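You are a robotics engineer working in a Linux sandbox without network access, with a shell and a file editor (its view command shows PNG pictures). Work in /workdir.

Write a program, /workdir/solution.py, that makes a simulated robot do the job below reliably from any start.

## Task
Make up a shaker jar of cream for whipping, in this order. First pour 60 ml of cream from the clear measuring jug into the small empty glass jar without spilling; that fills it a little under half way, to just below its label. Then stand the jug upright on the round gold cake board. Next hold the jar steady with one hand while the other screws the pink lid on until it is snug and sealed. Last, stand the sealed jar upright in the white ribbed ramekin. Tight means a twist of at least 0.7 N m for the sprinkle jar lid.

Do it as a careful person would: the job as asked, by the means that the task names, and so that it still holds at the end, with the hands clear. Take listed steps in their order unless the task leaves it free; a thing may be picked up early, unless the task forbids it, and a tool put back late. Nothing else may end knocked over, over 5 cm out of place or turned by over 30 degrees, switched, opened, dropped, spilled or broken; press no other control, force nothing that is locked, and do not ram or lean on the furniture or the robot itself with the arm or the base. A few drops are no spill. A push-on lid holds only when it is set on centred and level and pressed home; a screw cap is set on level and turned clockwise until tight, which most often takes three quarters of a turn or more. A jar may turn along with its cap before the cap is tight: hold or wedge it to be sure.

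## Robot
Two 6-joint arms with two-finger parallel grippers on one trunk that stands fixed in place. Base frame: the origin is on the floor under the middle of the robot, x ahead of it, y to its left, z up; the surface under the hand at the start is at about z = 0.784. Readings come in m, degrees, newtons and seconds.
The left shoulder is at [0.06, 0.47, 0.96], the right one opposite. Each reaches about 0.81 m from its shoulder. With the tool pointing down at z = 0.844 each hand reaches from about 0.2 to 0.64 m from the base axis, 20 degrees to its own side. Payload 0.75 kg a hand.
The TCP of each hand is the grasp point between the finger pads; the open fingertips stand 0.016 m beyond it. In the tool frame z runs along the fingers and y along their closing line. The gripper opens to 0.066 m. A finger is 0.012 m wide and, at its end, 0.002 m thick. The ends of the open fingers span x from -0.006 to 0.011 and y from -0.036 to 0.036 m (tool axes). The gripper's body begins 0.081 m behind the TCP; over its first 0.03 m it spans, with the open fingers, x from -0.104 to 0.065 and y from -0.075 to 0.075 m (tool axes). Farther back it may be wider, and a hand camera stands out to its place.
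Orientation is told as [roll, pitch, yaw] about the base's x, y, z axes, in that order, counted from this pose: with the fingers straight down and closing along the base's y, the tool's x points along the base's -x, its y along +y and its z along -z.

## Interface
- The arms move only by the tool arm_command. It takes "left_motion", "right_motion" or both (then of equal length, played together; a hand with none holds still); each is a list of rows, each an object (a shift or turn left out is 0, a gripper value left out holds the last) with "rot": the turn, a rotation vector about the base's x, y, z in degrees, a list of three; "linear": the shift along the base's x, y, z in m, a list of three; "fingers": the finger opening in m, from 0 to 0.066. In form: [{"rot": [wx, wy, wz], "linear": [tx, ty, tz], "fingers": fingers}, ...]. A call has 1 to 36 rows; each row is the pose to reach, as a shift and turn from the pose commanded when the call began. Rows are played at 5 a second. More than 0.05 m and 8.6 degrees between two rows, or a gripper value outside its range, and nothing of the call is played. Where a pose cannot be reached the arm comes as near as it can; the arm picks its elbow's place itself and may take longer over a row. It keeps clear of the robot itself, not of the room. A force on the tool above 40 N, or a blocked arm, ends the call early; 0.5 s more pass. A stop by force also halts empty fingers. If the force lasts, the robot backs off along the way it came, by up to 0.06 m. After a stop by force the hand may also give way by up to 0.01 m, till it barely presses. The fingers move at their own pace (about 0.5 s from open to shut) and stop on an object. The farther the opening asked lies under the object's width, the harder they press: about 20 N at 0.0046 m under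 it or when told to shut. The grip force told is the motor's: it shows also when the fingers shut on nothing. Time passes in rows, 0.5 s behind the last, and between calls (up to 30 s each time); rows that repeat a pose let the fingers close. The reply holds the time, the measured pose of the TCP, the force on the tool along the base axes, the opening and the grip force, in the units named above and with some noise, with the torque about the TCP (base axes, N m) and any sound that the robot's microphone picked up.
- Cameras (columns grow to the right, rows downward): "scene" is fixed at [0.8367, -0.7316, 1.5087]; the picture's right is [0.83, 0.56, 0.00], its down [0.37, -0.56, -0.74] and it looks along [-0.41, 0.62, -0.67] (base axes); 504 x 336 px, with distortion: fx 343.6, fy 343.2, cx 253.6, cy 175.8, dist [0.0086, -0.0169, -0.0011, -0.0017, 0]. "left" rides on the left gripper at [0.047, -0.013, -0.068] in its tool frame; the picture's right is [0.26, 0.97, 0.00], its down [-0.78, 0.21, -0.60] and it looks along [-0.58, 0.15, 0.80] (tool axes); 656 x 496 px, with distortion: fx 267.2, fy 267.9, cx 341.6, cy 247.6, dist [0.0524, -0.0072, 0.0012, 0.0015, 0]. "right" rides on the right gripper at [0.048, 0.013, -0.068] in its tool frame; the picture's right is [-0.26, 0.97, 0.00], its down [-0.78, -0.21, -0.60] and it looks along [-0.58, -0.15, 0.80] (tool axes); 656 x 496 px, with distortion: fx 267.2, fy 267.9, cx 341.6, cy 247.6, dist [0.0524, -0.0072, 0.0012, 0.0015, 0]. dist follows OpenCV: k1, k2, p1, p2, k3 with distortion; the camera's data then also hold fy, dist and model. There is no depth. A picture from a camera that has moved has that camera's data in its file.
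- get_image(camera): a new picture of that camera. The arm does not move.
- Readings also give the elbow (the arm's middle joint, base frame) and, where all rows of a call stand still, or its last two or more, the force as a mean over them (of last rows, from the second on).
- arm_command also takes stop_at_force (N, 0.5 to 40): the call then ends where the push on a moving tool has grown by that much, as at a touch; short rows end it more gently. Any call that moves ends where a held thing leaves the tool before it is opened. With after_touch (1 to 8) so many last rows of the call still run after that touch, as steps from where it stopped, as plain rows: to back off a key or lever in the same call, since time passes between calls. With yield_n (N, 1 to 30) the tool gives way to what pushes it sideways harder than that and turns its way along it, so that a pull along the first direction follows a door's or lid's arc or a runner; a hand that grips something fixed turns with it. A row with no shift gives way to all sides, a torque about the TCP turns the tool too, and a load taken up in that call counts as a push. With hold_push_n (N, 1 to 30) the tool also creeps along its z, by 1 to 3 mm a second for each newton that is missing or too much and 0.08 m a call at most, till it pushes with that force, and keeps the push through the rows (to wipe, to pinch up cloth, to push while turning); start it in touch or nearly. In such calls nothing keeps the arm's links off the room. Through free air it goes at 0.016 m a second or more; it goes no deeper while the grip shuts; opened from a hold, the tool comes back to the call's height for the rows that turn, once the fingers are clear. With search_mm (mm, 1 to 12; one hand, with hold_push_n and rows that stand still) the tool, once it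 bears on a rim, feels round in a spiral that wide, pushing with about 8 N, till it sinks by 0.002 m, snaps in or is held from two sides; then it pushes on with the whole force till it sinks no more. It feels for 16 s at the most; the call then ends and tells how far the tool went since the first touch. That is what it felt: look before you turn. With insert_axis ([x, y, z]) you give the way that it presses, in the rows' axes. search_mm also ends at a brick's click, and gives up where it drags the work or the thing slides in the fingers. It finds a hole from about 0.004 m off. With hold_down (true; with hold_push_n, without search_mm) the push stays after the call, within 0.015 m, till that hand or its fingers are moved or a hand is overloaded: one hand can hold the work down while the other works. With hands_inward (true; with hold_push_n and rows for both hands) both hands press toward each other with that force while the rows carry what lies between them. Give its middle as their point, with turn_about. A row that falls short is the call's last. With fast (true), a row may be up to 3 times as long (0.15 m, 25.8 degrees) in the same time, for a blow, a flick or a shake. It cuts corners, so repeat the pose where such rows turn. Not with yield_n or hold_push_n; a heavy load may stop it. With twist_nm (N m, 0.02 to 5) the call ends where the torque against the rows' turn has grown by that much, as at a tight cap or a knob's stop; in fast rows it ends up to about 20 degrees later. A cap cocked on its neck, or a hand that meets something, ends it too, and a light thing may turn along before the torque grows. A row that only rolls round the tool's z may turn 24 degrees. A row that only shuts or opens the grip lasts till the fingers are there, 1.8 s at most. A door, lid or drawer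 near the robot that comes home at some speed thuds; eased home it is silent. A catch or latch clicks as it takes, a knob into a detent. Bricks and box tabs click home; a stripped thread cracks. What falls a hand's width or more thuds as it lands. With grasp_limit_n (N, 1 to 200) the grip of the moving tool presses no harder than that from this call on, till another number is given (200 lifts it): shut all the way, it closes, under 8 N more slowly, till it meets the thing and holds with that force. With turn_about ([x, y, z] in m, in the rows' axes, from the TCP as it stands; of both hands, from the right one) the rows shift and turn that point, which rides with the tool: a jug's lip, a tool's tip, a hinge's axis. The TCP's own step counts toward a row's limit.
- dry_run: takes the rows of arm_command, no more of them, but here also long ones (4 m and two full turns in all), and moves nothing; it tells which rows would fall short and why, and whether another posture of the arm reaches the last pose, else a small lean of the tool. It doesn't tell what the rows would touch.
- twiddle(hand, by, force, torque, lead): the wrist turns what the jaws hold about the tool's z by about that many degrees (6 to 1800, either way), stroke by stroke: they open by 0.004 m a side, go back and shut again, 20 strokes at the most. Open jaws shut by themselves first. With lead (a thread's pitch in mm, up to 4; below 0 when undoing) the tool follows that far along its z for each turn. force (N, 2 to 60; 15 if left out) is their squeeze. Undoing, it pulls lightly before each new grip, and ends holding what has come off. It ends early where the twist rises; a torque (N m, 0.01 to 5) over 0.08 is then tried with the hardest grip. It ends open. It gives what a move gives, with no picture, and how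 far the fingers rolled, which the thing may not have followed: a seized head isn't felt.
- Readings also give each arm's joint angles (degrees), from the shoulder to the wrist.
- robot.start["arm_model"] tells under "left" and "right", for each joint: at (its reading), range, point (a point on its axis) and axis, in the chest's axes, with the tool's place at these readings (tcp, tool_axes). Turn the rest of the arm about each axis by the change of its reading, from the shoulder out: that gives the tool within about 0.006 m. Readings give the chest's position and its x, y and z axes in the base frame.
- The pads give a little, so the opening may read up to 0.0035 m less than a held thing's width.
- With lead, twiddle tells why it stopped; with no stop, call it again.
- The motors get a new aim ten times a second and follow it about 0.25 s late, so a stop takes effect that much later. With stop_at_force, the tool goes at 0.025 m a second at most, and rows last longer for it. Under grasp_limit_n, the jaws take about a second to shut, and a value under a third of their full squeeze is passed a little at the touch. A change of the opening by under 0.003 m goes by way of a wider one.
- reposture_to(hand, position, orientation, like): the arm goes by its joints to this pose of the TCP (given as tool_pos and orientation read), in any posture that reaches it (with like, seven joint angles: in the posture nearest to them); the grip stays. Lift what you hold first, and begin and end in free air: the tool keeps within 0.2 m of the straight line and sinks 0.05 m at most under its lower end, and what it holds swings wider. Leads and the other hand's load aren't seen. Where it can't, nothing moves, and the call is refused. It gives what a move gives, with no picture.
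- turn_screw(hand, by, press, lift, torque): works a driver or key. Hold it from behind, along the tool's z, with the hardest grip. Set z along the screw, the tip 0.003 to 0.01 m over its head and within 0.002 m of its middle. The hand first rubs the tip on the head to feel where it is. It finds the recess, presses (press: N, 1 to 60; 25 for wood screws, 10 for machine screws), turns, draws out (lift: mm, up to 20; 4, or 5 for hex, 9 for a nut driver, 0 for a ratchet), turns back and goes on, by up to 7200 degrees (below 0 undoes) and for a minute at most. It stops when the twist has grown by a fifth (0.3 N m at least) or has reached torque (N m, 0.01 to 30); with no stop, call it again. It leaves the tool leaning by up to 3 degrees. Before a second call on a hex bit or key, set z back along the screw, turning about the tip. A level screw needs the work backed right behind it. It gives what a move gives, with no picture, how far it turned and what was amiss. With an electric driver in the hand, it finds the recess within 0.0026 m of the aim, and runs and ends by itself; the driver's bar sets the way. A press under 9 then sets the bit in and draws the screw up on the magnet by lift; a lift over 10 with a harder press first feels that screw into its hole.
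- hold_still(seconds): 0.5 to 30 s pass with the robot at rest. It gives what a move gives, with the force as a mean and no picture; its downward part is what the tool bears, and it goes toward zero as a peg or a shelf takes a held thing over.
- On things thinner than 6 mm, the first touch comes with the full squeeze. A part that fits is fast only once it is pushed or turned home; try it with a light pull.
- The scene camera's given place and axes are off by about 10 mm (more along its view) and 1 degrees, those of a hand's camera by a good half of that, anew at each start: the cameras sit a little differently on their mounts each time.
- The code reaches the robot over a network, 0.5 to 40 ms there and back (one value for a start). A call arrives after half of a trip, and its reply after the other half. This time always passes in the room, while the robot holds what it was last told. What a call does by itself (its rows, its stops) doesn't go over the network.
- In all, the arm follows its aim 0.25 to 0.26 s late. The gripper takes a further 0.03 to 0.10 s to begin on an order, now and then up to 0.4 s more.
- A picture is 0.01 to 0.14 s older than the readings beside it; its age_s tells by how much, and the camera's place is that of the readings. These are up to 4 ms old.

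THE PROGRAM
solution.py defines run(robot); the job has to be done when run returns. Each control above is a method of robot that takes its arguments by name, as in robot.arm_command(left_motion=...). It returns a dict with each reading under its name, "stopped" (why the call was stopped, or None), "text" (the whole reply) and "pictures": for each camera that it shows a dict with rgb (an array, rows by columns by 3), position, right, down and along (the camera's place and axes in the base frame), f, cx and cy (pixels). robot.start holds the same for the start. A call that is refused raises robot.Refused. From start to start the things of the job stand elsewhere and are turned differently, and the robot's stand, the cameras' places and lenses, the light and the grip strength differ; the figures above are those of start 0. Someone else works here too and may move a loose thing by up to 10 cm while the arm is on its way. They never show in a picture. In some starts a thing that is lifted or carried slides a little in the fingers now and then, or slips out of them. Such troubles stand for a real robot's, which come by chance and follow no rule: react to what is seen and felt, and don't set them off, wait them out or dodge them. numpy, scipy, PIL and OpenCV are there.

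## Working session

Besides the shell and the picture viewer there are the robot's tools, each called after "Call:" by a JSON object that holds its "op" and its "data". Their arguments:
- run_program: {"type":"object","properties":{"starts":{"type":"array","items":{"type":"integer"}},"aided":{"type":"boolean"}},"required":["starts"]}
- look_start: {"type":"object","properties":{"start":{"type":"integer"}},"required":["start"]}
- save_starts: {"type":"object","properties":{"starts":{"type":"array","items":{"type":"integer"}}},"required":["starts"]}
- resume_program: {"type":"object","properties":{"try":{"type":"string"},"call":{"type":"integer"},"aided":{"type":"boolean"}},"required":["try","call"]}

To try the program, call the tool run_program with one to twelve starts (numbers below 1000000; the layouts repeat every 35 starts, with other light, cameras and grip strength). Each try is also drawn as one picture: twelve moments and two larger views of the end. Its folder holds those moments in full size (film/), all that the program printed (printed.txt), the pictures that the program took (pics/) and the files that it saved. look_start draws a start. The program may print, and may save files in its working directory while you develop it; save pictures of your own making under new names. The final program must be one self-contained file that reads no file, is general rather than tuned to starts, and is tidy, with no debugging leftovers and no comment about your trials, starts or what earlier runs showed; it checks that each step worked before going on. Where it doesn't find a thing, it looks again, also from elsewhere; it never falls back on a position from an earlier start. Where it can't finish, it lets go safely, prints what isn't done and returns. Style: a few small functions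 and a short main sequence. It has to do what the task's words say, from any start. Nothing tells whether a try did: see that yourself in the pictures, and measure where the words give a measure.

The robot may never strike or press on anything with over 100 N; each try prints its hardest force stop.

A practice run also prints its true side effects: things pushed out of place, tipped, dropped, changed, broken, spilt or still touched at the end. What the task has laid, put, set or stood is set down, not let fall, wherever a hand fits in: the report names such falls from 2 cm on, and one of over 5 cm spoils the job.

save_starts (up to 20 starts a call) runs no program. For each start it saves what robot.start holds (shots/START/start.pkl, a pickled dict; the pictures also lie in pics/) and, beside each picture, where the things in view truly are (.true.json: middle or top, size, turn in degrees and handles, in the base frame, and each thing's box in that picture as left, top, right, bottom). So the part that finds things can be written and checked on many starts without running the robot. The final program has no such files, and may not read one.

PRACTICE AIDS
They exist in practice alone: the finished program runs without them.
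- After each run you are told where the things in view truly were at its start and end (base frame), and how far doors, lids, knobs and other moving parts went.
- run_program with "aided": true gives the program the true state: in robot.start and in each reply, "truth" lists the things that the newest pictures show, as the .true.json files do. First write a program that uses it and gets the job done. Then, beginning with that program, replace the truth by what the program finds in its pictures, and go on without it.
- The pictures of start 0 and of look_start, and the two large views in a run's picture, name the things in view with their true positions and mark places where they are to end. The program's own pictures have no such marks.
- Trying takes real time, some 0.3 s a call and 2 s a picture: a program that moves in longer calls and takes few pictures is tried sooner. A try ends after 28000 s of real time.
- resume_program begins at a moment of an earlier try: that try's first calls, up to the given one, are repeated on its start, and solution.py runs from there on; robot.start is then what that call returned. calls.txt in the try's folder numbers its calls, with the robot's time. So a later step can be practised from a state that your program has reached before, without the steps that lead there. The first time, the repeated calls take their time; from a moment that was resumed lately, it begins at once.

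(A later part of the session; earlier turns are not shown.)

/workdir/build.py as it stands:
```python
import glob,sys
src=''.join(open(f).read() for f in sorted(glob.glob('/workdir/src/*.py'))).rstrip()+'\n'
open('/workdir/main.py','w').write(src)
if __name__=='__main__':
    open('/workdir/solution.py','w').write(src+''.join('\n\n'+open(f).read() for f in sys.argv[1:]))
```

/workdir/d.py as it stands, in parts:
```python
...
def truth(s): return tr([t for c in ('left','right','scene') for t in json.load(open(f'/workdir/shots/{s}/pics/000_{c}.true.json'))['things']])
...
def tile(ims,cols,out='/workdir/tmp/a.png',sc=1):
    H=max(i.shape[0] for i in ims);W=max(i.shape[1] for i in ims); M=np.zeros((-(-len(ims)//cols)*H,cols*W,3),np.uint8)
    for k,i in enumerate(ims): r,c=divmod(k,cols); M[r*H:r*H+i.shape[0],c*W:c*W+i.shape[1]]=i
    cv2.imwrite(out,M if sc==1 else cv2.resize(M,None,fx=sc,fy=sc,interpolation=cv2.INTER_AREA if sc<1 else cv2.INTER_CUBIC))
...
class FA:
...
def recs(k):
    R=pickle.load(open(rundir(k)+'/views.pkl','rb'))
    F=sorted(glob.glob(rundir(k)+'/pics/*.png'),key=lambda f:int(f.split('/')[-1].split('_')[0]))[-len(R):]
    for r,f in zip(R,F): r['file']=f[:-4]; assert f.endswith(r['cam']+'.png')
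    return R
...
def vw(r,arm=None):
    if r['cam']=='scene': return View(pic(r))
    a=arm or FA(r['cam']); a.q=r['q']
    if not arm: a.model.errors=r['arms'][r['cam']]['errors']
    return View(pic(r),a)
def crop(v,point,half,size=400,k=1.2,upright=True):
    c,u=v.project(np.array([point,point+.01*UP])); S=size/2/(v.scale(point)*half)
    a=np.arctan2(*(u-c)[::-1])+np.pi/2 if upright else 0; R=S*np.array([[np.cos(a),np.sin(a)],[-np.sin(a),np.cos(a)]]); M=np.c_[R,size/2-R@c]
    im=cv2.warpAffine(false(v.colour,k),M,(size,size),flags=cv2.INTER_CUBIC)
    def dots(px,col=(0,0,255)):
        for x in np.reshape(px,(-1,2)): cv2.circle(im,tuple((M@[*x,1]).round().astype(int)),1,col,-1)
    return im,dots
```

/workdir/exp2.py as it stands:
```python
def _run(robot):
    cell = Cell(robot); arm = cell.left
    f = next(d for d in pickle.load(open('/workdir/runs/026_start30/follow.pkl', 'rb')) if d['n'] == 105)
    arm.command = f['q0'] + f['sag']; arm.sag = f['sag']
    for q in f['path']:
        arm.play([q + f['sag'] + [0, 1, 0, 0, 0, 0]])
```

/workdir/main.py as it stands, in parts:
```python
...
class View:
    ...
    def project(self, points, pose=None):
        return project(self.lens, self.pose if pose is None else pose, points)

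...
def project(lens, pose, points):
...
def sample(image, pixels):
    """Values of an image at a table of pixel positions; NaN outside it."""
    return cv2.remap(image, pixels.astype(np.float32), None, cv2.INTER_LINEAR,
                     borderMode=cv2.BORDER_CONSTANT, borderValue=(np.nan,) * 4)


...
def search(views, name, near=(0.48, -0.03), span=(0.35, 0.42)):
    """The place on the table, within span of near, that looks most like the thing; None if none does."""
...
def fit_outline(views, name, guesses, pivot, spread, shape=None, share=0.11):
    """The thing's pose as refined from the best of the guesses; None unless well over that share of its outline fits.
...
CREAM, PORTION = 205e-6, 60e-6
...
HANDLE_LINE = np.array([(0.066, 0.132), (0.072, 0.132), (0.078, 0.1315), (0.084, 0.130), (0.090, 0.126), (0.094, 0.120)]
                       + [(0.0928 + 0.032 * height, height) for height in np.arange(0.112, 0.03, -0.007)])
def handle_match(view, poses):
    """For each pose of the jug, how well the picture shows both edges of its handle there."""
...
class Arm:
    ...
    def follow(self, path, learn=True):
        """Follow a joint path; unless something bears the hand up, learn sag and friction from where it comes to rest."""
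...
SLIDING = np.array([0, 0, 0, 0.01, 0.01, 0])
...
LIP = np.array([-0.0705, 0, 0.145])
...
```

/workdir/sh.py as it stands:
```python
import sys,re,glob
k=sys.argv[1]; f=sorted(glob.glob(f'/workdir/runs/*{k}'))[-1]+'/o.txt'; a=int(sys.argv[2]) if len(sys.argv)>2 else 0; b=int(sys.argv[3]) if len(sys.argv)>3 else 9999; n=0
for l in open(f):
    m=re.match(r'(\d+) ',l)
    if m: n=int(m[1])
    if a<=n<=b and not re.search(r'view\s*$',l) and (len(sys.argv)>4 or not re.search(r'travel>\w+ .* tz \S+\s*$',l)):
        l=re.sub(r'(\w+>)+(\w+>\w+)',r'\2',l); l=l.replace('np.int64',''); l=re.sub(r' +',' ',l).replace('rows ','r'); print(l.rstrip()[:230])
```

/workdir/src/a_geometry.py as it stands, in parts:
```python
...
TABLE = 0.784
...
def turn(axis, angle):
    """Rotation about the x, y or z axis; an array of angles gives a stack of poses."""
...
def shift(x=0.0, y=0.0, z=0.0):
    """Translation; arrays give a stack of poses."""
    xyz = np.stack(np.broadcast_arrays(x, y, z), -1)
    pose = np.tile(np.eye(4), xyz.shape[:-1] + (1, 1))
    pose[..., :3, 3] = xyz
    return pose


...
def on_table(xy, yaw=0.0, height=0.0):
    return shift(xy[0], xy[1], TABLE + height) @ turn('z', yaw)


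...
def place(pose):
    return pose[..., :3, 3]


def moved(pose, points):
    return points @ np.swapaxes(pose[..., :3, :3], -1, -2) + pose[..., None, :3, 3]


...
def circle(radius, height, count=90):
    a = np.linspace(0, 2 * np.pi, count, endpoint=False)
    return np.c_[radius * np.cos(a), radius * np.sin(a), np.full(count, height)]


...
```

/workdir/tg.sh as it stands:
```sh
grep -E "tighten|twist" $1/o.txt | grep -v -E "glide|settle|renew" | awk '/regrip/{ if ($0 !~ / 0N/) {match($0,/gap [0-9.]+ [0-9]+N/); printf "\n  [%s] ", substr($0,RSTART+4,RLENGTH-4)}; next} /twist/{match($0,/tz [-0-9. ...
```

```bash
cd /workdir && n=$(grep -B3 -m1 "missed the lid" runs/030_start13/o.txt | grep -oE '^[0-9]+' | tail -1); python sh.py 030_start13 $((n-16)) $((n+3)) v | cut -c1-200; bash tg.sh runs/030_start13
```

```text
424 545.2 l regrip>settle r4 p [299.9 -5.9 99. ] q6 -158 gap 59.4 0N tz 0.02
425 546.6 l regrip>settle r4 p [299.2 -5.2 100.2] q6 -157 gap 59.4 0N tz -0.01
426 548.2 l regrip>set_fingers r2 p [300.3 -4.6 100.5] q6 -157 gap 42.5 22N tz 0.00 jar(299,-5,46 y149 t0) lid(299,-5,89 y-58 t0)
 X regrip rel 316 [ 0. 0. 43.] 0 0
427 549.1 l screw_lid>twist r10 p [299.8 -5. 100.6] q6 -153 gap 42.5 22N tz -0.57 jar(299,-6,46 y151 t0) lid(299,-6,89 y-63 t0) stopped in row 3 (left hand): the torque grew by the amount asked; the c
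428 550.3 l renew_hold>set_fingers r2 p [299.8 -4.4 100.8] q6 -155 gap 59.4 0N tz -0.02 jar(299,-6,46 y152 t0)
429 551.4 r renew_hold>set_fingers r2 p [298. -8.4 58.3] q6 12 gap 66.0 0N tz 0.02
 FIT shaker [62] [-1. -0.1 0. ] ~shaker(299.0,-5.6,46.5 y0.0 t0.0)
432 553.8 r renew_hold>glide r4 p [298.9 -8.6 58.6] q6 12 gap 66.0 0N tz 0.02
433 554.9 r renew_hold>set_fingers r2 p [298.8 -8.5 58.6] q6 12 gap 49.9 22N tz -0.06
434 555.8 l regrip>set_fingers r2 p [300.1 -4.6 101. ] q6 -155 gap 59.4 0N tz -0.05
435 557.2 l regrip>glide r4 p [301.4 -7.5 109.8] q6 -160 gap 59.4 0N tz 0.04
436 558.7 l regrip>settle r4 p [299.9 -7.4 111.2] q6 -160 gap 59.4 0N tz 0.03
437 560.0 l regrip>settle r4 p [301.2 -8.5 109. ] q6 -160 gap 59.4 0N tz 0.01
438 561.3 l regrip>settle r4 p [300.8 -6.2 109.2] q6 -160 gap 59.4 0N tz -0.02
439 562.8 l regrip>settle r4 p [299.8 -7.5 111. ] q6 -160 gap 59.4 0N tz -0.01
440 564.1 l regrip>set_fingers r2 p [300. -9.1 111.4] q6 -160 gap 0.0 18N tz 0.05 jar(300,-7,46 y151 t0) lid(300,-7,89 y-63 t0)
TROUBLE the fingers missed the lid @ tighten>regrip
441 565.4 l let_go>set_fingers r2 p [299.8 -8.3 111.6] q6 -160 gap 65.8 0N tz -0.01
442 567.7 l clear_hands>let_go r9 p [301.8 -10.7 191.9] q6 -162 gap 65.8 0N tz -0.01
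443 569.9 l travel>swing r7 p [300.9 -7.7 281.3] q6 -164 gap 65.8 0N tz 0.00
T0.04 T0.05 T0.04 T0.35 T-0.57 
  [0.0 18N] 
  [] T-0.62 
  [0.0 15N] 
  [] T-0.64 
  [42.7 22N] 2// 46// 53// 62/150t0/-67 70/149t0/-69 70//-72 69/148t0/-76 69/147t0/-77 23/146t0/ 
  [42.7 22N] 2//-77 66//-77 59/144t0/-80 34/139t0/-85 46/135t0/-88 49/132t0/-92 67/129t0/-95 62/125t0/-99 23// 
  [42.9 22N] -1/125t0/ 45/123t0/-101 57/120t0/-104 54// 71/119t0/ 67/118t0/-106 73// 66// 34// 
  [42.7 22N] -3// 60//-106 70/114t0/-110 65/110t0/-114 36/105t0/-119 48/101t0/-123 56/98t0/-126 65/94t0/-130 13/94t1/ 
```

```bash
cd /workdir && cat > t40.py <<'E'
from d import *
import re
np.set_printoptions(precision=2)
for r in sorted(glob.glob('runs/030_*')+glob.glob('runs/029_*')):
    try: F=pickle.load(open(r+'/follow.pkl','rb'))
    except: continue
    for l in open(r+'/o.txt'):
        if 'torque grew' in l and l[0].isdigit():
            n=int(l.split()[0]); b=[f for f in F if f['side']=='left' and f['n']<n][-1]; a=[f for f in F if f['side']=='left' and f['n']>n][:2]
            print(r[5:],n,l[l.index('stopped'):][:16],'before',(b['q']-b['path'][-1])[:5],'sag',b['sag'][:5])
            for f in a: print('      after',(f['q']-f['path'][-1])[:5],'sag',f['sag'][:5])
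E
python t40.py; grep -m1 "torque grew" runs/030_start18/o.txt | cut -c1-600
```

```text
029_start0 191 stopped in row 3 before [-0.11 -0.02  0.01  0.12 -0.09] sag [-0.09 -1.64 -0.24  0.02 -0.04]
      after [-0.21 -0.04 -0.42 -0.37  0.18] sag [-0.03 -1.63 -0.25 -0.04  0.01]
      after [-0.18 -0.14 -0.23 -0.17  0.16] sag [ 0.02 -1.61 -0.04  0.14 -0.01]
029_start11 289 stopped in row 4 before [ 0.03  0.08 -0.03  0.06  0.17] sag [ 0.02 -1.3  -0.48  0.16  0.36]
      after [-0.19 -0.85 -0.83  0.94  0.32] sag [ 0.02 -1.31 -0.48  0.15  0.33]
      after [-0.19 -0.86 -0.76  0.93  0.26] sag [ 0.02 -1.31 -0.48  0.15  0.33]
029_start27 181 stopped in row 4 before [-0.02  0.01  0.09 -0.01 -0.05] sag [-0.11 -1.57 -0.18 -0.07 -0.23]
      after [-0.25 -0.59  0.04  0.3  -0.1 ] sag [-0.11 -1.58 -0.22 -0.06 -0.2 ]
      after [-0.19 -0.57 -0.1   0.32  0.07] sag [ 0.09 -1.4  -0.23 -0.16 -0.18]
030_start13 427 stopped in row 3 before [-0.03  0.02  0.03 -0.11  0.15] sag [ 0.02 -1.51 -0.48 -0.02  0.11]
      after [ 0.11 -0.7  -0.54  0.08  0.17] sag [ 0.03 -1.52 -0.5   0.02  0.03]
      after [-0.07 -0.69 -0.83  0.19  0.73] sag [ 0.03 -1.52 -0.5   0.02  0.03]
030_start13 521 stopped in row 3 before [ 0.03  0.04 -0.    0.03  0.22] sag [ 0.04 -1.46 -0.45 -0.02  0.24]
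      after [-0.02 -0.85 -0.62  0.35  0.52] sag [ 0.04 -1.46 -0.45 -0.02  0.17]
      after [-0.04 -0.84 -0.65  0.35  0.54] sag [ 0.04 -1.46 -0.45 -0.02  0.17]
030_start13 616 stopped in row 3 before [ 0.01 -0.    0.05  0.04 -0.02] sag [-0.04 -1.57 -0.18 -0.06 -0.07]
      after [-0.02 -0.71 -0.3   0.11 -0.07] sag [-0.04 -1.57 -0.21 -0.07 -0.06]
      after [ 0.02 -0.69 -0.21  0.11  0.13] sag [-0.04 -1.57 -0.21 -0.07 -0.06]
030_start18 542 stopped in row 4 before [ 0.03 -0.03  0.04 -0.08  0.14] sag [ 0.   -1.65 -0.34  0.05  0.09]
      after [-0.11 -1.17 -0.63  0.79  0.03] sag [ 0.   -1.63 -0.36  0.09  0.05]
      after [-0.17 -1.1  -0.69  0.8   0.17] sag [ 0.   -1.63 -0.36  0.09  0.05]
030_start18 631 stopped in row 3 before [ 0.01  0.14 -0.11 -0.02 -0.06] sag [ 0.05 -1.6  -0.72 -0.02  0.12]
      after [ 0.15 -0.74 -1.05  0.41  0.37] sag [ 0.05 -1.67 -0.71 -0.01  0.15]
      after [ 0.15 -0.78 -1.    0.41  0.36] sag [ 0.05 -1.67 -0.71 -0.01  0.15]
030_start19 356 stopped in row 4 before [-0.05 -0.11  0.09  0.04 -0.06] sag [-0.05 -1.39 -0.28 -0.04  0.04]
      after [-0.07 -0.08 -0.05  0.1   0.16] sag [-0.05 -1.34 -0.29 -0.06  0.07]
      after [-0.04 -0.07 -0.12  0.11 -0.05] sag [-0.03 -1.33 -0.28 -0.09  0.06]
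030_start25 677 stopped in row 4 before [-0.08 -0.04  0.07  0.01 -0.04] sag [ 0.01 -1.25 -0.27 -0.02  0.03]
      after [-0.09 -0.06 -0.18  0.31  0.05] sag [ 0.05 -1.23 -0.31 -0.02  0.05]
      after [-0.14 -0.08 -0.1   0.39  0.03] sag [ 0.08 -1.23 -0.27 -0.19  0.04]
030_start30 298 stopped in row 4 before [ 0.02  0.06 -0.19 -0.1   0.14] sag [-0.05 -1.5  -0.44 -0.01 -0.03]
      after [ 0.04 -0.3  -0.64  0.57  0.15] sag [-0.06 -1.52 -0.41  0.01 -0.1 ]
      after [ 0.05 -0.26 -0.44  0.45  0.21] sag [-0.06 -1.52 -0.41  0.01 -0.1 ]
030_start4 586 stopped in row 4 before [-0.01  0.22 -0.31 -0.09  0.16] sag [-0.01 -1.54 -0.48 -0.04  0.06]
      after [-0.04 -1.3  -0.3   0.5   0.01] sag [-0.01 -1.55 -0.45 -0.02  0.05]
      after [-0.06 -0.73 -1.14  0.4   0.61] sag [-0.01 -1.55 -0.45 -0.02  0.05]
030_start7 476 stopped in row 4 before [ 0.02  0.01 -0.68 -0.06  0.54] sag [-0.06 -1.59 -0.83  0.03  0.16]
      after [-0.12 -0.04 -0.95  0.4   0.15] sag [-0.07 -1.6  -0.66  0.04 -0.11]
      after [-0.09 -0.08 -0.29  0.42 -0.  ] sag [-0.02 -1.6   0.1  -0.05 -0.23]
542 754.6 l screw_lid>twist rows 10 p [359.9 -13.3 100.7] q6 -107 gap 42.6 23N tz -0.60  lid(361,-7,91 y-148 t1) stopped in row 4 (left hand): the torque grew by the amount asked; the commanded pose is now the measured one stopped in row 4 (left hand): the torque grew by the amount asked; the commanded pose is now the measured one
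```

```bash
cd /workdir && n=$(grep -m1 "passed its limit" runs/030_start4/o.txt | grep -oE '^[0-9]+'); grep -E "STOCK|TRUE|PLAN|TROUBLE" runs/030_start4/o.txt | cut -c1-250 | head -30; python sh.py 030_start4 $((n-14)) $((n+4)) v | cut -c1-200
```

```text
   STOCK ~board(519.5,-311.0,0.0 y0.0 t0.0) ~ramekin(422.3,1.0,23.0 y0.0 t0.0) ~jug(283.6,-353.3,72.5 y172.5 t0.0) ~jar(319.8,-29.8,46.5 y0.0 t0.0) ~lid(321.1,50.1,7.5 y0.0 t0.0) 
   TRUE jug(287,-356,72 y-173 t0) jar(323,-30,46 y-5 t0) board(523,-310,1 y-153 t0) ramekin(426,1,23 y-115 t0) lid(324,50,7 y-90 t0) cup(604,-50,22 y-90 t0)
   PLAN jug right +1 ['HANDLE_TOP1'] [ 298.2 -355.2]->[ 298.2 -355.2] turn 153 h18 r20
TROUBLE stopped in row 4 (right hand): the force on the tool passed its limit at 47 N (the readings are from after the stop); the commanded pose is now the measured one @ pour_cream>arrange>make_room>transfer>pick_up>grasp>glide
   STOCK ~board(520.6,-311.2,0.0 y0.0 t0.0) ~ramekin(422.5,0.8,23.0 y0.0 t0.0) ~jug(291.5,-341.4,72.5 y118.0 t0.0) ~jar(319.9,-29.7,46.5 y0.0 t0.0) ~lid(321.3,50.0,7.5 y0.0 t0.0) 
   TRUE jug(287,-355,72 y-173 t0) jar(323,-30,46 y-5 t0) board(523,-310,1 y-153 t0) ramekin(426,1,23 y-115 t0) lid(324,50,7 y-90 t0) cup(604,-50,22 y-90 t0)
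   PLAN jug right +1 ['HANDLE_TOP0'] [ 298.4 -354.4]->[ 298.4 -354.4] turn -152 h18 r20
TROUBLE the fingers missed the jug @ pour_cream>arrange>make_room>transfer>pick_up>grasp
   STOCK ~board(519.7,-310.9,0.0 y0.0 t0.0) ~ramekin(422.3,0.9,23.0 y0.0 t0.0) ~jug(290.0,-367.1,72.5 y-122.5 t0.0) ~jar(320.0,-29.8,46.5 y0.0 t0.0) ~lid(321.3,50.1,7.5 y0.0 t0.0) 
   TRUE jug(287,-355,72 y-173 t0) jar(323,-30,46 y-5 t0) board(523,-310,1 y-153 t0) ramekin(426,1,23 y-115 t0) lid(324,50,7 y-90 t0) cup(604,-50,22 y-90 t0)
   PLAN jug right +1 ['HANDLE_TOP0'] [ 297.9 -354.7]->[ 297.9 -354.7] turn 88 h18 r20
TROUBLE the fingers missed the jug @ pour_cream>arrange>make_room>transfer>pick_up>grasp
   STOCK ~board(519.7,-311.2,0.0 y0.0 t0.0) ~ramekin(422.5,0.9,23.0 y0.0 t0.0) ~jug(301.6,-368.8,72.5 y-76.0 t0.0) ~jar(319.8,-29.8,46.5 y0.0 t0.0) ~lid(320.9,50.3,7.5 y0.0 t0.0) 
   TRUE jug(287,-355,72 y-173 t0) jar(323,-30,46 y-5 t0) board(523,-310,1 y-153 t0) ramekin(426,1,23 y-115 t0) lid(324,50,7 y-90 t0) cup(604,-50,22 y-90 t0)
   PLAN jug right +1 ['HANDLE_TOP0'] [ 298.1 -354.6]->[ 298.1 -354.6] turn 42 h18 r20
TROUBLE the fingers missed the jug @ pour_cream>arrange>make_room>transfer>pick_up>grasp
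   STOCK ~board(520.0,-311.0,0.0 y0.0 t0.0) ~ramekin(422.5,0.7,23.0 y0.0 t0.0) ~jug(304.7,-340.9,72.5 y65.5 t0.0) ~jar(319.9,-29.9,46.5 y0.0 t0.0) ~lid(321.2,49.6,7.5 y0.0 t0.0) 
   TRUE jug(287,-355,72 y-173 t0) jar(323,-30,46 y-5 t0) board(523,-310,1 y-153 t0) ramekin(426,1,23 y-115 t0) lid(324,50,7 y-90 t0) cup(604,-50,22 y-90 t0)
   PLAN jug right +1 ['HANDLE_TOP0'] [ 298.6 -354.2]->[ 298.6 -354.2] turn -100 h18 r20
TROUBLE the fingers missed the jug @ pour_cream>arrange>make_room>transfer>pick_up>grasp
   STOCK ~board(519.4,-310.8,0.0 y0.0 t0.0) ~ramekin(422.1,0.9,23.0 y0.0 t0.0) ~jug(283.5,-355.9,72.5 y-172.5 t0.0) ~jar(319.6,-29.8,46.5 y0.0 t0.0) ~lid(320.9,50.2,7.5 y0.0 t0.0) 
   TRUE jug(287,-355,72 y-173 t0) jar(323,-30,46 y-5 t0) board(523,-310,1 y-153 t0) ramekin(426,1,23 y-115 t0) lid(324,50,7 y-90 t0) cup(604,-50,22 y-90 t0)
   PLAN jug right +1 ['HANDLE_TOP1'] [ 298.1 -354. ]->[ 298.1 -354. ] turn 138 h18 r20
   PLAN jug right +1 ['HANDLE_TOP1'] [ 298.1 -354. ]->[ 298.1 -354. ] turn 138 h18 r20
   STOCK ~board(519.8,-311.2,0.0 y0.0 t0.0) ~ramekin(422.5,0.5,23.0 y0.0 t0.0) ~jug(310.0,-363.2,72.5 y-33.0 t0.0) ~jar(320.0,-30.3,46.5 y0.0 t0.0) ~lid(321.3,49.7,7.5 y0.0 t0.0) 
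   TRUE jug(313,-362,72 y-33 t0) jar(323,-30,46 y-5 t0) board(523,-310,1 y-153 t0) ramekin(426,1,23 y-115 t0) lid(324,50,7 y-90 t0) cup(604,-50,22 y-90 t0)
   PLAN jug right -1 ['HANDLE0'] [ 297.7 -355.2]->[ 394.3 -118.8] turn -17 h27 r16
   PLAN jug right -1 ['HANDLE0'] [ 297.7 -355.2]->[ 394.3 -118.8] turn -17 h27 r16
   PLAN jug right -1 [] [ 395.7 -119.5]->[ 519.8 -311.2] turn -25 h28 r20
   STOCK ~board(519.1,-311.5,0.0 y0.0 t0.0) ~ramekin(422.3,0.7,23.0 y0.0 t0.0) ~jug(520.9,-324.6,74.5 y-74.0 t0.0) ~jar(319.7,-30.1,46.5 y0.0 t0.0) ~lid(320.9,49.9,7.5 y0.0 t0.0) 
76 84.1 r travel>swing r7 p [ 214.3 -350.8 237.8] q6 46 gap 34.0 0N tz 0.02
 FIT jug [89] [-0.7 0.1 1.6] ~jug(282.9,-353.2,74.1 y172.5 t0.0)
78 85.7 r come_down>swing r5 p [ 214.7 -350.5 227. ] q6 46 gap 34.0 0N tz 0.02
 FIT jug [86] [-0.9 0.3 1.4] ~jug(282.7,-353.0,73.9 y172.5 t0.0)
80 87.2 r come_down>swing r5 p [ 220.1 -347.2 219.5] q6 45 gap 34.0 0N tz 0.01
 FIT jug [91] [-0.7 0.2 1.3] ~jug(282.9,-353.0,73.8 y172.5 t0.0)
82 88.6 r come_down>swing r4 p [ 219.5 -346.7 211.6] q6 45 gap 34.0 0N tz 0.00
 FIT jug [88] [-0.7 0.3 1.8] ~jug(282.9,-353.0,74.3 y172.5 t0.0)
84 90.2 r come_down>swing r5 p [ 221.1 -346.3 200.8] q6 46 gap 34.0 0N tz 0.04
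 FIT jug [88] [-0.9 0.3 1.6] ~jug(282.7,-353.0,74.1 y172.5 t0.0)
86 91.8 r come_down>swing r5 p [ 221.9 -345.2 192.1] q6 45 gap 34.0 0N tz -0.02
 FIT jug [87] [-0.7 -0.2 1.2] ~jug(282.9,-353.5,73.7 y172.5 t0.0)
88 93.6 r grasp>glide r6 p [ 221.3 -345.3 158.5] q6 46 gap 34.0 0N tz -0.03
 FIT jug [88] [-0.5 0.3 1.5] ~jug(283.1,-352.9,74.0 y172.5 t0.0)
90 94.9 r grasp>glide r9 p [ 221.8 -343.9 152.6] q6 46 gap 38.0 0N tz 0.01 stopped in row 4 (right hand): the force on the tool passed its limit at 47 N (the readings are from after the stop); the com
TROUBLE stopped in row 4 (right hand): the force on the tool passed its limit at 47 N (the readings are from after the stop); the commanded pose is now the measured one @ grasp>glide
91 96.7 l travel>swing r6 p [ 294.5 -179.8 262.4] q6 -101 gap 66.0 0N tz -0.07 jug(288,-356,72 y-173 t0)
92 98.8 l travel>jump r0 p [359.2 471.7 396.6] q6 -0 gap 66.0 0N tz -0.02
93 99.7 r let_go>set_fingers r2 p [ 222.2 -344.2 152.7] q6 46 gap 34.0 0N tz 0.00 jug(287,-355,72 y-173 t0)
94 102.0 r clear_hands>let_go r9 p [ 223.2 -344.2 224.2] q6 45 gap 33.8 0N tz -0.06
```

```bash
cd /workdir && cat > t41.py <<'E'
from d import *
R=[r for r in recs('030_start4') if 'tour' in r['tag']]
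R=R[:22]
ims=[]
t=R[-1]['truth']['jug']; yaw=t[3]; c=np.array(t[:2])-.0147*np.array([np.cos(np.radians(yaw)),np.sin(np.radians(yaw))])-(.0033,0)
pose=on_table(c,yaw); poses=on_table(c)@turn('z',np.arange(0,360,.5))
for r in R:
    v=vw(r); im,dots=crop(v,place(pose@shift(.03,0,.08)),.13,280,upright=False)
    m=handle_match(v,poses); dots(v.project(moved(pose,np.insert(HANDLE_LINE,1,0,1)[::4])))
    cv2.putText(im,f"{r['n']}{r['cam'][0]} {m.argmax()/2:.0f} {m.max():.2f} t{m[int(yaw%360*2)]:.2f}",(4,16),0,.55,(255,0,0),2); ims.append(im)
tile(ims,6)
E
python t41.py
```

```text
(no output)
```

View /workdir/tmp/a.png

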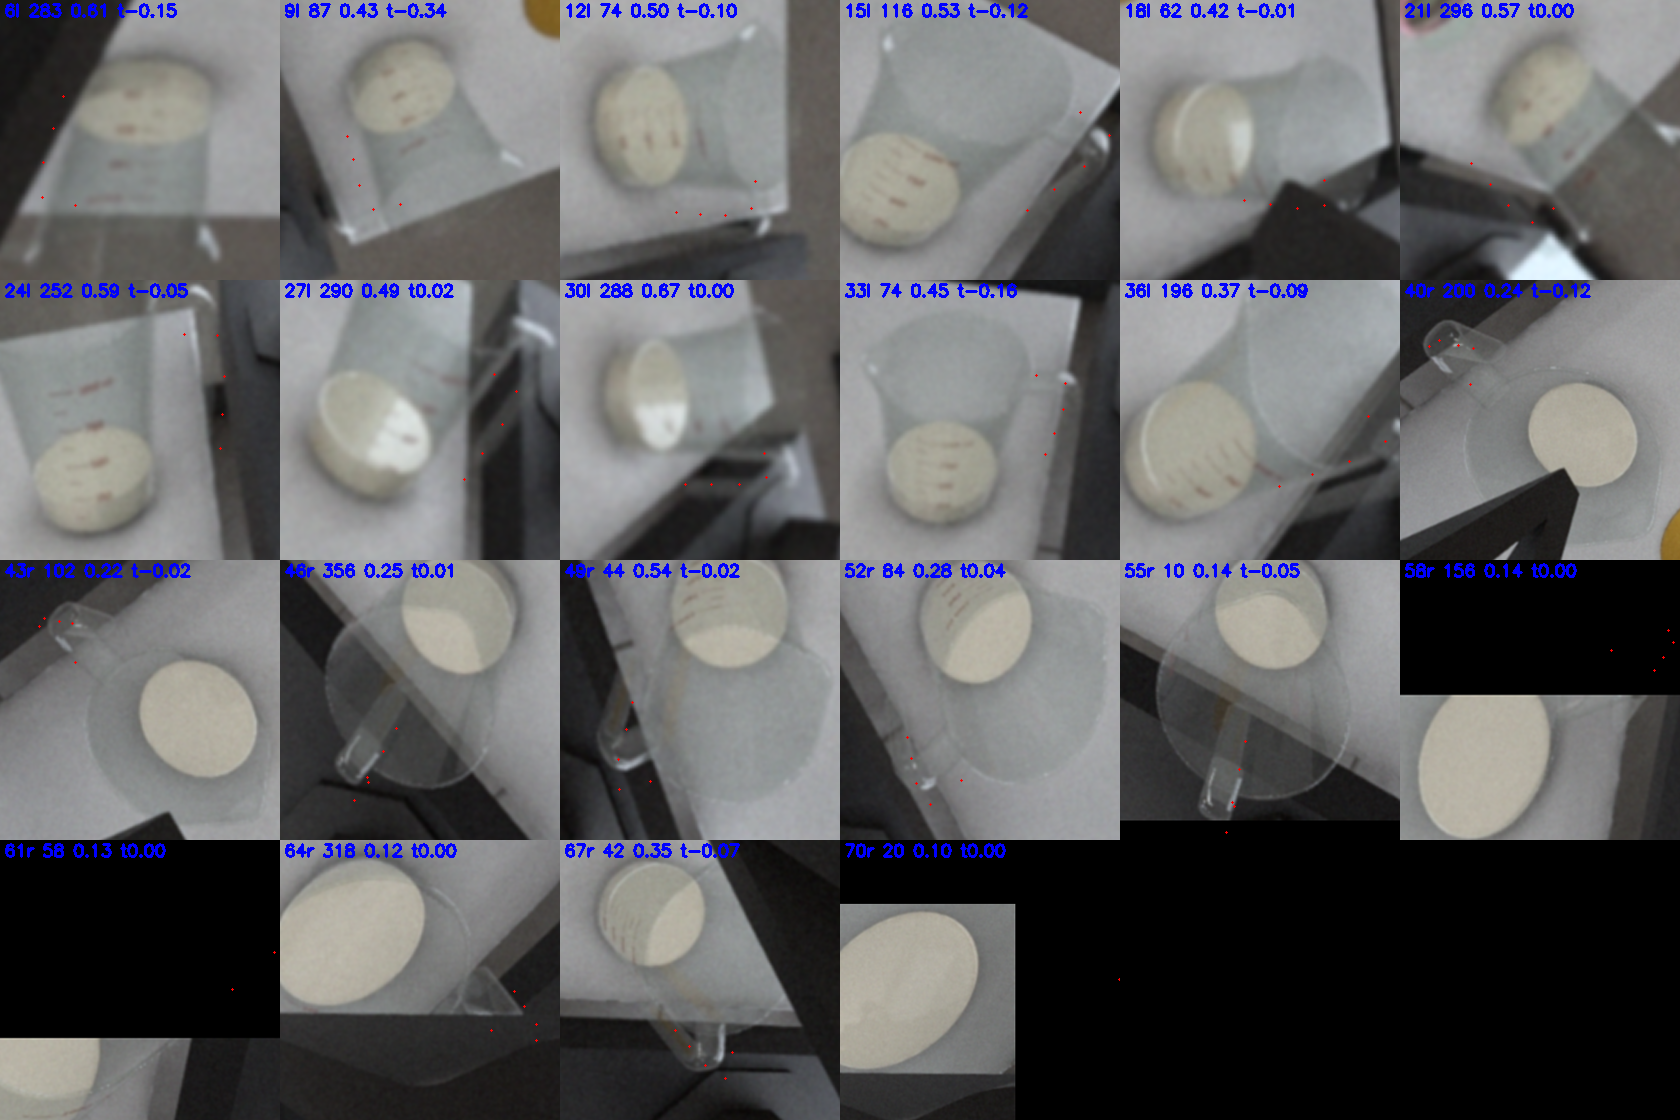

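```bash
cd /workdir && cat > t42.py <<'E'
from d import *
import itertools as it
out=[]
for run in sorted(glob.glob('runs/0[12-3]*_start*')):
    k=run[5:]
    try: R=recs(k)
    except Exception as e: continue
    if not R or 'arms' not in R[0]: continue
    groups=[list(g) for key,g in it.groupby(R,key=lambda r:'tour' in r['tag']) if key]
    last=None
    for g in groups:
        cal=next((r for r in R if r['n']>g[-1]['n']),None)
        if cal is None or len(cal['arms']['left']['errors'])!=15: continue
        chunks=[g[:22]] if 'survey' in g[0]['tag'] else [g[i:i+6] for i in range(0,len(g),6)][:2]
        for c in chunks:
            if 'jug' not in c[-1]['truth'] or any(a['load']=='jug' for a in c[0]['arms'].values()): continue
            for r in c:
                for h in('left','right'): r['arms'][h]['errors']=cal['arms'][h]['errors']
            t=c[-1]['truth']['jug']
            key=round(t[3]/5)
            if key==last and not k.endswith('030_start4'): continue
            last=key
            out.append((k,c))
print(len(out),sum(len(c) for k,c in out)); pickle.dump(out,open('tmp/tours.pkl','wb'))
for k,g in it.groupby(out,key=lambda x:x[0]): print(k,[(len(c),round(c[-1]['truth']['jug'][3])) for _,c in g])
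for s in range(35):
    t=truth(s); print(s,(t['jug']*1000).round(),round(t['yaw']),end='; ')
E
python t42.py
```

```text
79 986
014_start0 [(22, 57)]
015_start0 [(22, 57)]
015_start6 [(22, -8)]
016_start0 [(22, 57)]
016_start11 [(22, 8)]
016_start27 [(22, -24)]
016_start34 [(22, 169)]
017_start0 [(22, 57), (6, -22)]
017_start11 [(22, 8)]
017_start2 [(22, 98), (6, -2)]
017_start27 [(22, -24)]
017_start34 [(22, 169)]
017_start6 [(22, -8)]
019_start0 [(22, 57), (6, -21), (6, -9)]
019_start11 [(22, 8)]
019_start27 [(22, -24), (6, -60)]
019_start34 [(22, 169), (6, 150)]
019_start6 [(22, -8), (6, -1), (6, -28)]
021_start0 [(6, 57)]
021_start34 [(6, 169)]
022_start0 [(6, 57)]
022_start6 [(6, -8)]
024_start27 [(6, -24)]
025_start0 [(6, 57)]
025_start27 [(6, -24)]
026_start0 [(22, 57), (6, -22), (6, -79)]
026_start11 [(22, 8), (6, -62)]
026_start18 [(22, 180), (6, -20)]
026_start22 [(22, 5), (6, -92)]
026_start30 [(22, -150)]
026_start8 [(22, -53), (6, -3), (6, -46)]
028_start0 [(6, 57)]
028_start27 [(6, -24)]
029_start0 [(6, 57)]
029_start11 [(6, 8)]
029_start27 [(6, -24)]
030_start12 [(22, -126), (6, -23)]
030_start13 [(22, 46), (6, -10), (6, -61)]
030_start18 [(22, 180), (6, -19), (6, -74)]
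030_start19 [(22, 158), (6, -26), (6, -74)]
030_start25 [(22, -67), (6, -2), (6, -122)]
030_start30 [(22, -150), (6, 165)]
030_start4 [(22, -173), (6, -173), (6, -173), (6, -173), (6, -173), (6, -173), (6, -33), (6, -77), (6, -77)]
030_start7 [(22, -76), (6, -6), (6, -77)]
0 [ 344. -243.] 57; 1 [ 340. -256.] 63; 2 [ 284. -128.] 98; 3 [ 357. -277.] 22; 4 [ 302. -354.] -173; 5 [ 358. -166.] 24; 6 [ 277. -102.] -8; 7 [ 276. -191.] -76; 8 [ 277. -139.] -53; 9 [ 370. -346.] -88; 10 [ 292. -366.] 80; 11 [252. -74.] 8; 12 [ 295. -289.] -126; 13 [ 300. -188.] 46; 14 [ 305. -185.] -149; 15 [ 345. -242.] -53; 16 [ 407. -243.] -144; 17 [ 449. -204.] 85; 18 [ 388. -188.] 180; 19 [ 388. -256.] 158; 20 [ 336. -225.] 92; 21 [ 407. -301.] -67; 22 [ 281. -252.] 5; 23 [ 359. -109.] 108; 24 [ 407. -251.] 10; 25 [ 271. -120.] -67; 26 [ 276. -212.] 84; 27 [ 387. -218.] -24; 28 [ 262. -281.] -20; 29 [ 489. -220.] -67; 30 [ 340. -150.] -150; 31 [ 283. -253.] -68; 32 [ 347. -360.] 114; 33 [ 429. -203.] -122; 34 [ 379. -120.] 169; 
```

```bash
cd /workdir && cat > t43.py <<'E'
from d import *
T=pickle.load(open('tmp/tours.pkl','rb'))
D=[]
for k,c in T:
    V=[vw(r) for r in c]; t=c[-1]['truth']['jug']; yaw=t[3]; xy=np.array(t[:2])-.0147*np.array([np.cos(np.radians(yaw)),np.sin(np.radians(yaw))])
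    sp=search(V,'jug',xy,.03)
    if sp is None: print('skip',k); continue
    p=on_table(sp,height=t[2]-TABLE-.0722); p=fit_outline(V,'jug',p,p,SLIDING,partial(cream_points,c[-1].get('cream',CREAM)),share=.22)
    if p is None: print('skip2',k); continue
    for v in V:
        v.colour=v.colour.astype(np.float16); v.hidden=v.hidden.astype(np.uint8); v.arm=None
    D.append((k,V,p,yaw))
pickle.dump(D,open('tmp/jugviews.pkl','wb')); print(len(D))
E
python t43.py; ls -la tmp/jugviews.pkl; free -g | head -2
cat > t41.py <<'E'
from d import *
D=pickle.load(open('tmp/jugviews.pkl','rb'))
ims=[]
for k,V,p,yaw in [x for x in D if x[0]=='030_start4'][:1]+[x for x in D if x[0]=='030_start19'][:1]:
  pose=p@turn('z',yaw)
  for v in V[9:21]:
    v.colour=v.colour.astype(np.float32)
    im,dots=crop(v,place(pose@shift(.02,0,.09)),.14,330,upright=False)
    dots(v.project(moved(pose,np.insert(HANDLE_LINE,1,0,1)[::4]))); dots(v.project(moved(pose,LIP[None])),(255,0,0))
    ims.append(im)
tile(ims,6)
E
python t41.py
```

```text
-rw-r--r-- 1 agent agent 1587610356 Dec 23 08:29 tmp/jugviews.pkl
               total        used        free      shared  buff/cache   available
Mem:               3           0           3           0           0           3bash:  8285 Killed                     python t43.py
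Traceback (most recent call last):
  File "/workdir/t41.py", line 2, in <module>
    D=pickle.load(open('tmp/jugviews.pkl','rb'))
EOFError: Ran out of input
```

View /workdir/tmp/a.png

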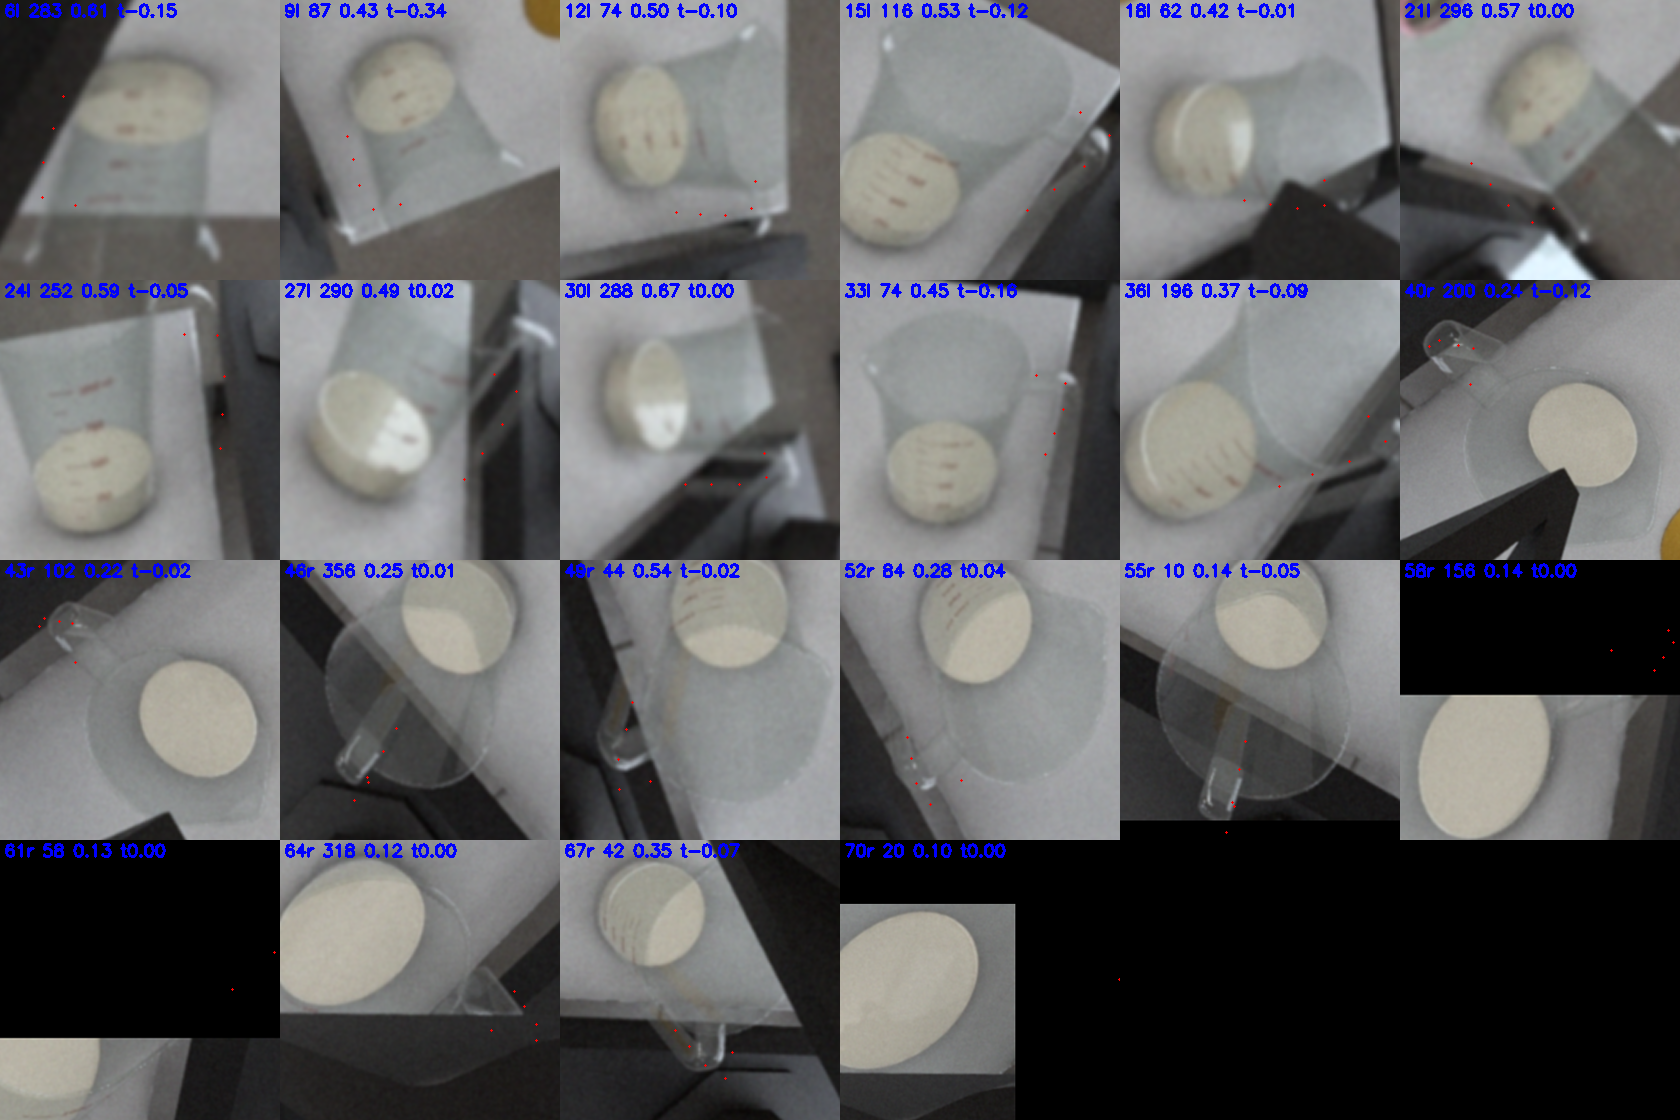

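```bash
cd /workdir && rm tmp/jugviews.pkl && cat > t43.py <<'E'
from d import *
T=pickle.load(open('tmp/tours.pkl','rb'))
D=[];W=[]
for k,c in T:
    if k[:3] in('014','015','016','021','022','024','025','028') and k.endswith(('t0','t27')): continue
    V=[vw(r) for r in c]; t=c[-1]['truth']['jug']; yaw=t[3]; xy=np.array(t[:2])-.0147*np.array([np.cos(np.radians(yaw)),np.sin(np.radians(yaw))])
    sp=search(V,'jug',xy,.03)
    if sp is None: print('skip',k); continue
    p=on_table(sp,height=t[2]-TABLE-.0722); p=fit_outline(V,'jug',p,p,SLIDING,partial(cream_points,c[-1].get('cream',CREAM)),share=.22)
    if p is None: print('skip2',k); continue
    D.append((k,c,p,yaw))
    z=np.arange(.145,0,-.001); wall=np.array([circle(.0505+.0095*h/.145,h,360) for h in z])
    S=np.array([sample(v.colour,v.project(moved(p@turn('z',yaw),wall))) for v in V])
    W.append(np.nanmean(S,0))
pickle.dump(D,open('tmp/jugs.pkl','wb')); print(len(D))
W=np.array(W); ims=[np.repeat(np.clip(np.nan_to_num(w[...,1]-np.nanmedian(w[...,1]))*3000+60,0,255).astype(np.uint8)[...,None],3,2) for w in [np.nanmean(W,0),*W[::3]]]
tile(ims[:24],4)
np.save('tmp/wall.npy',W)
E
python t43.py 2>&1 | grep -v -i warn
```

```text
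68
```

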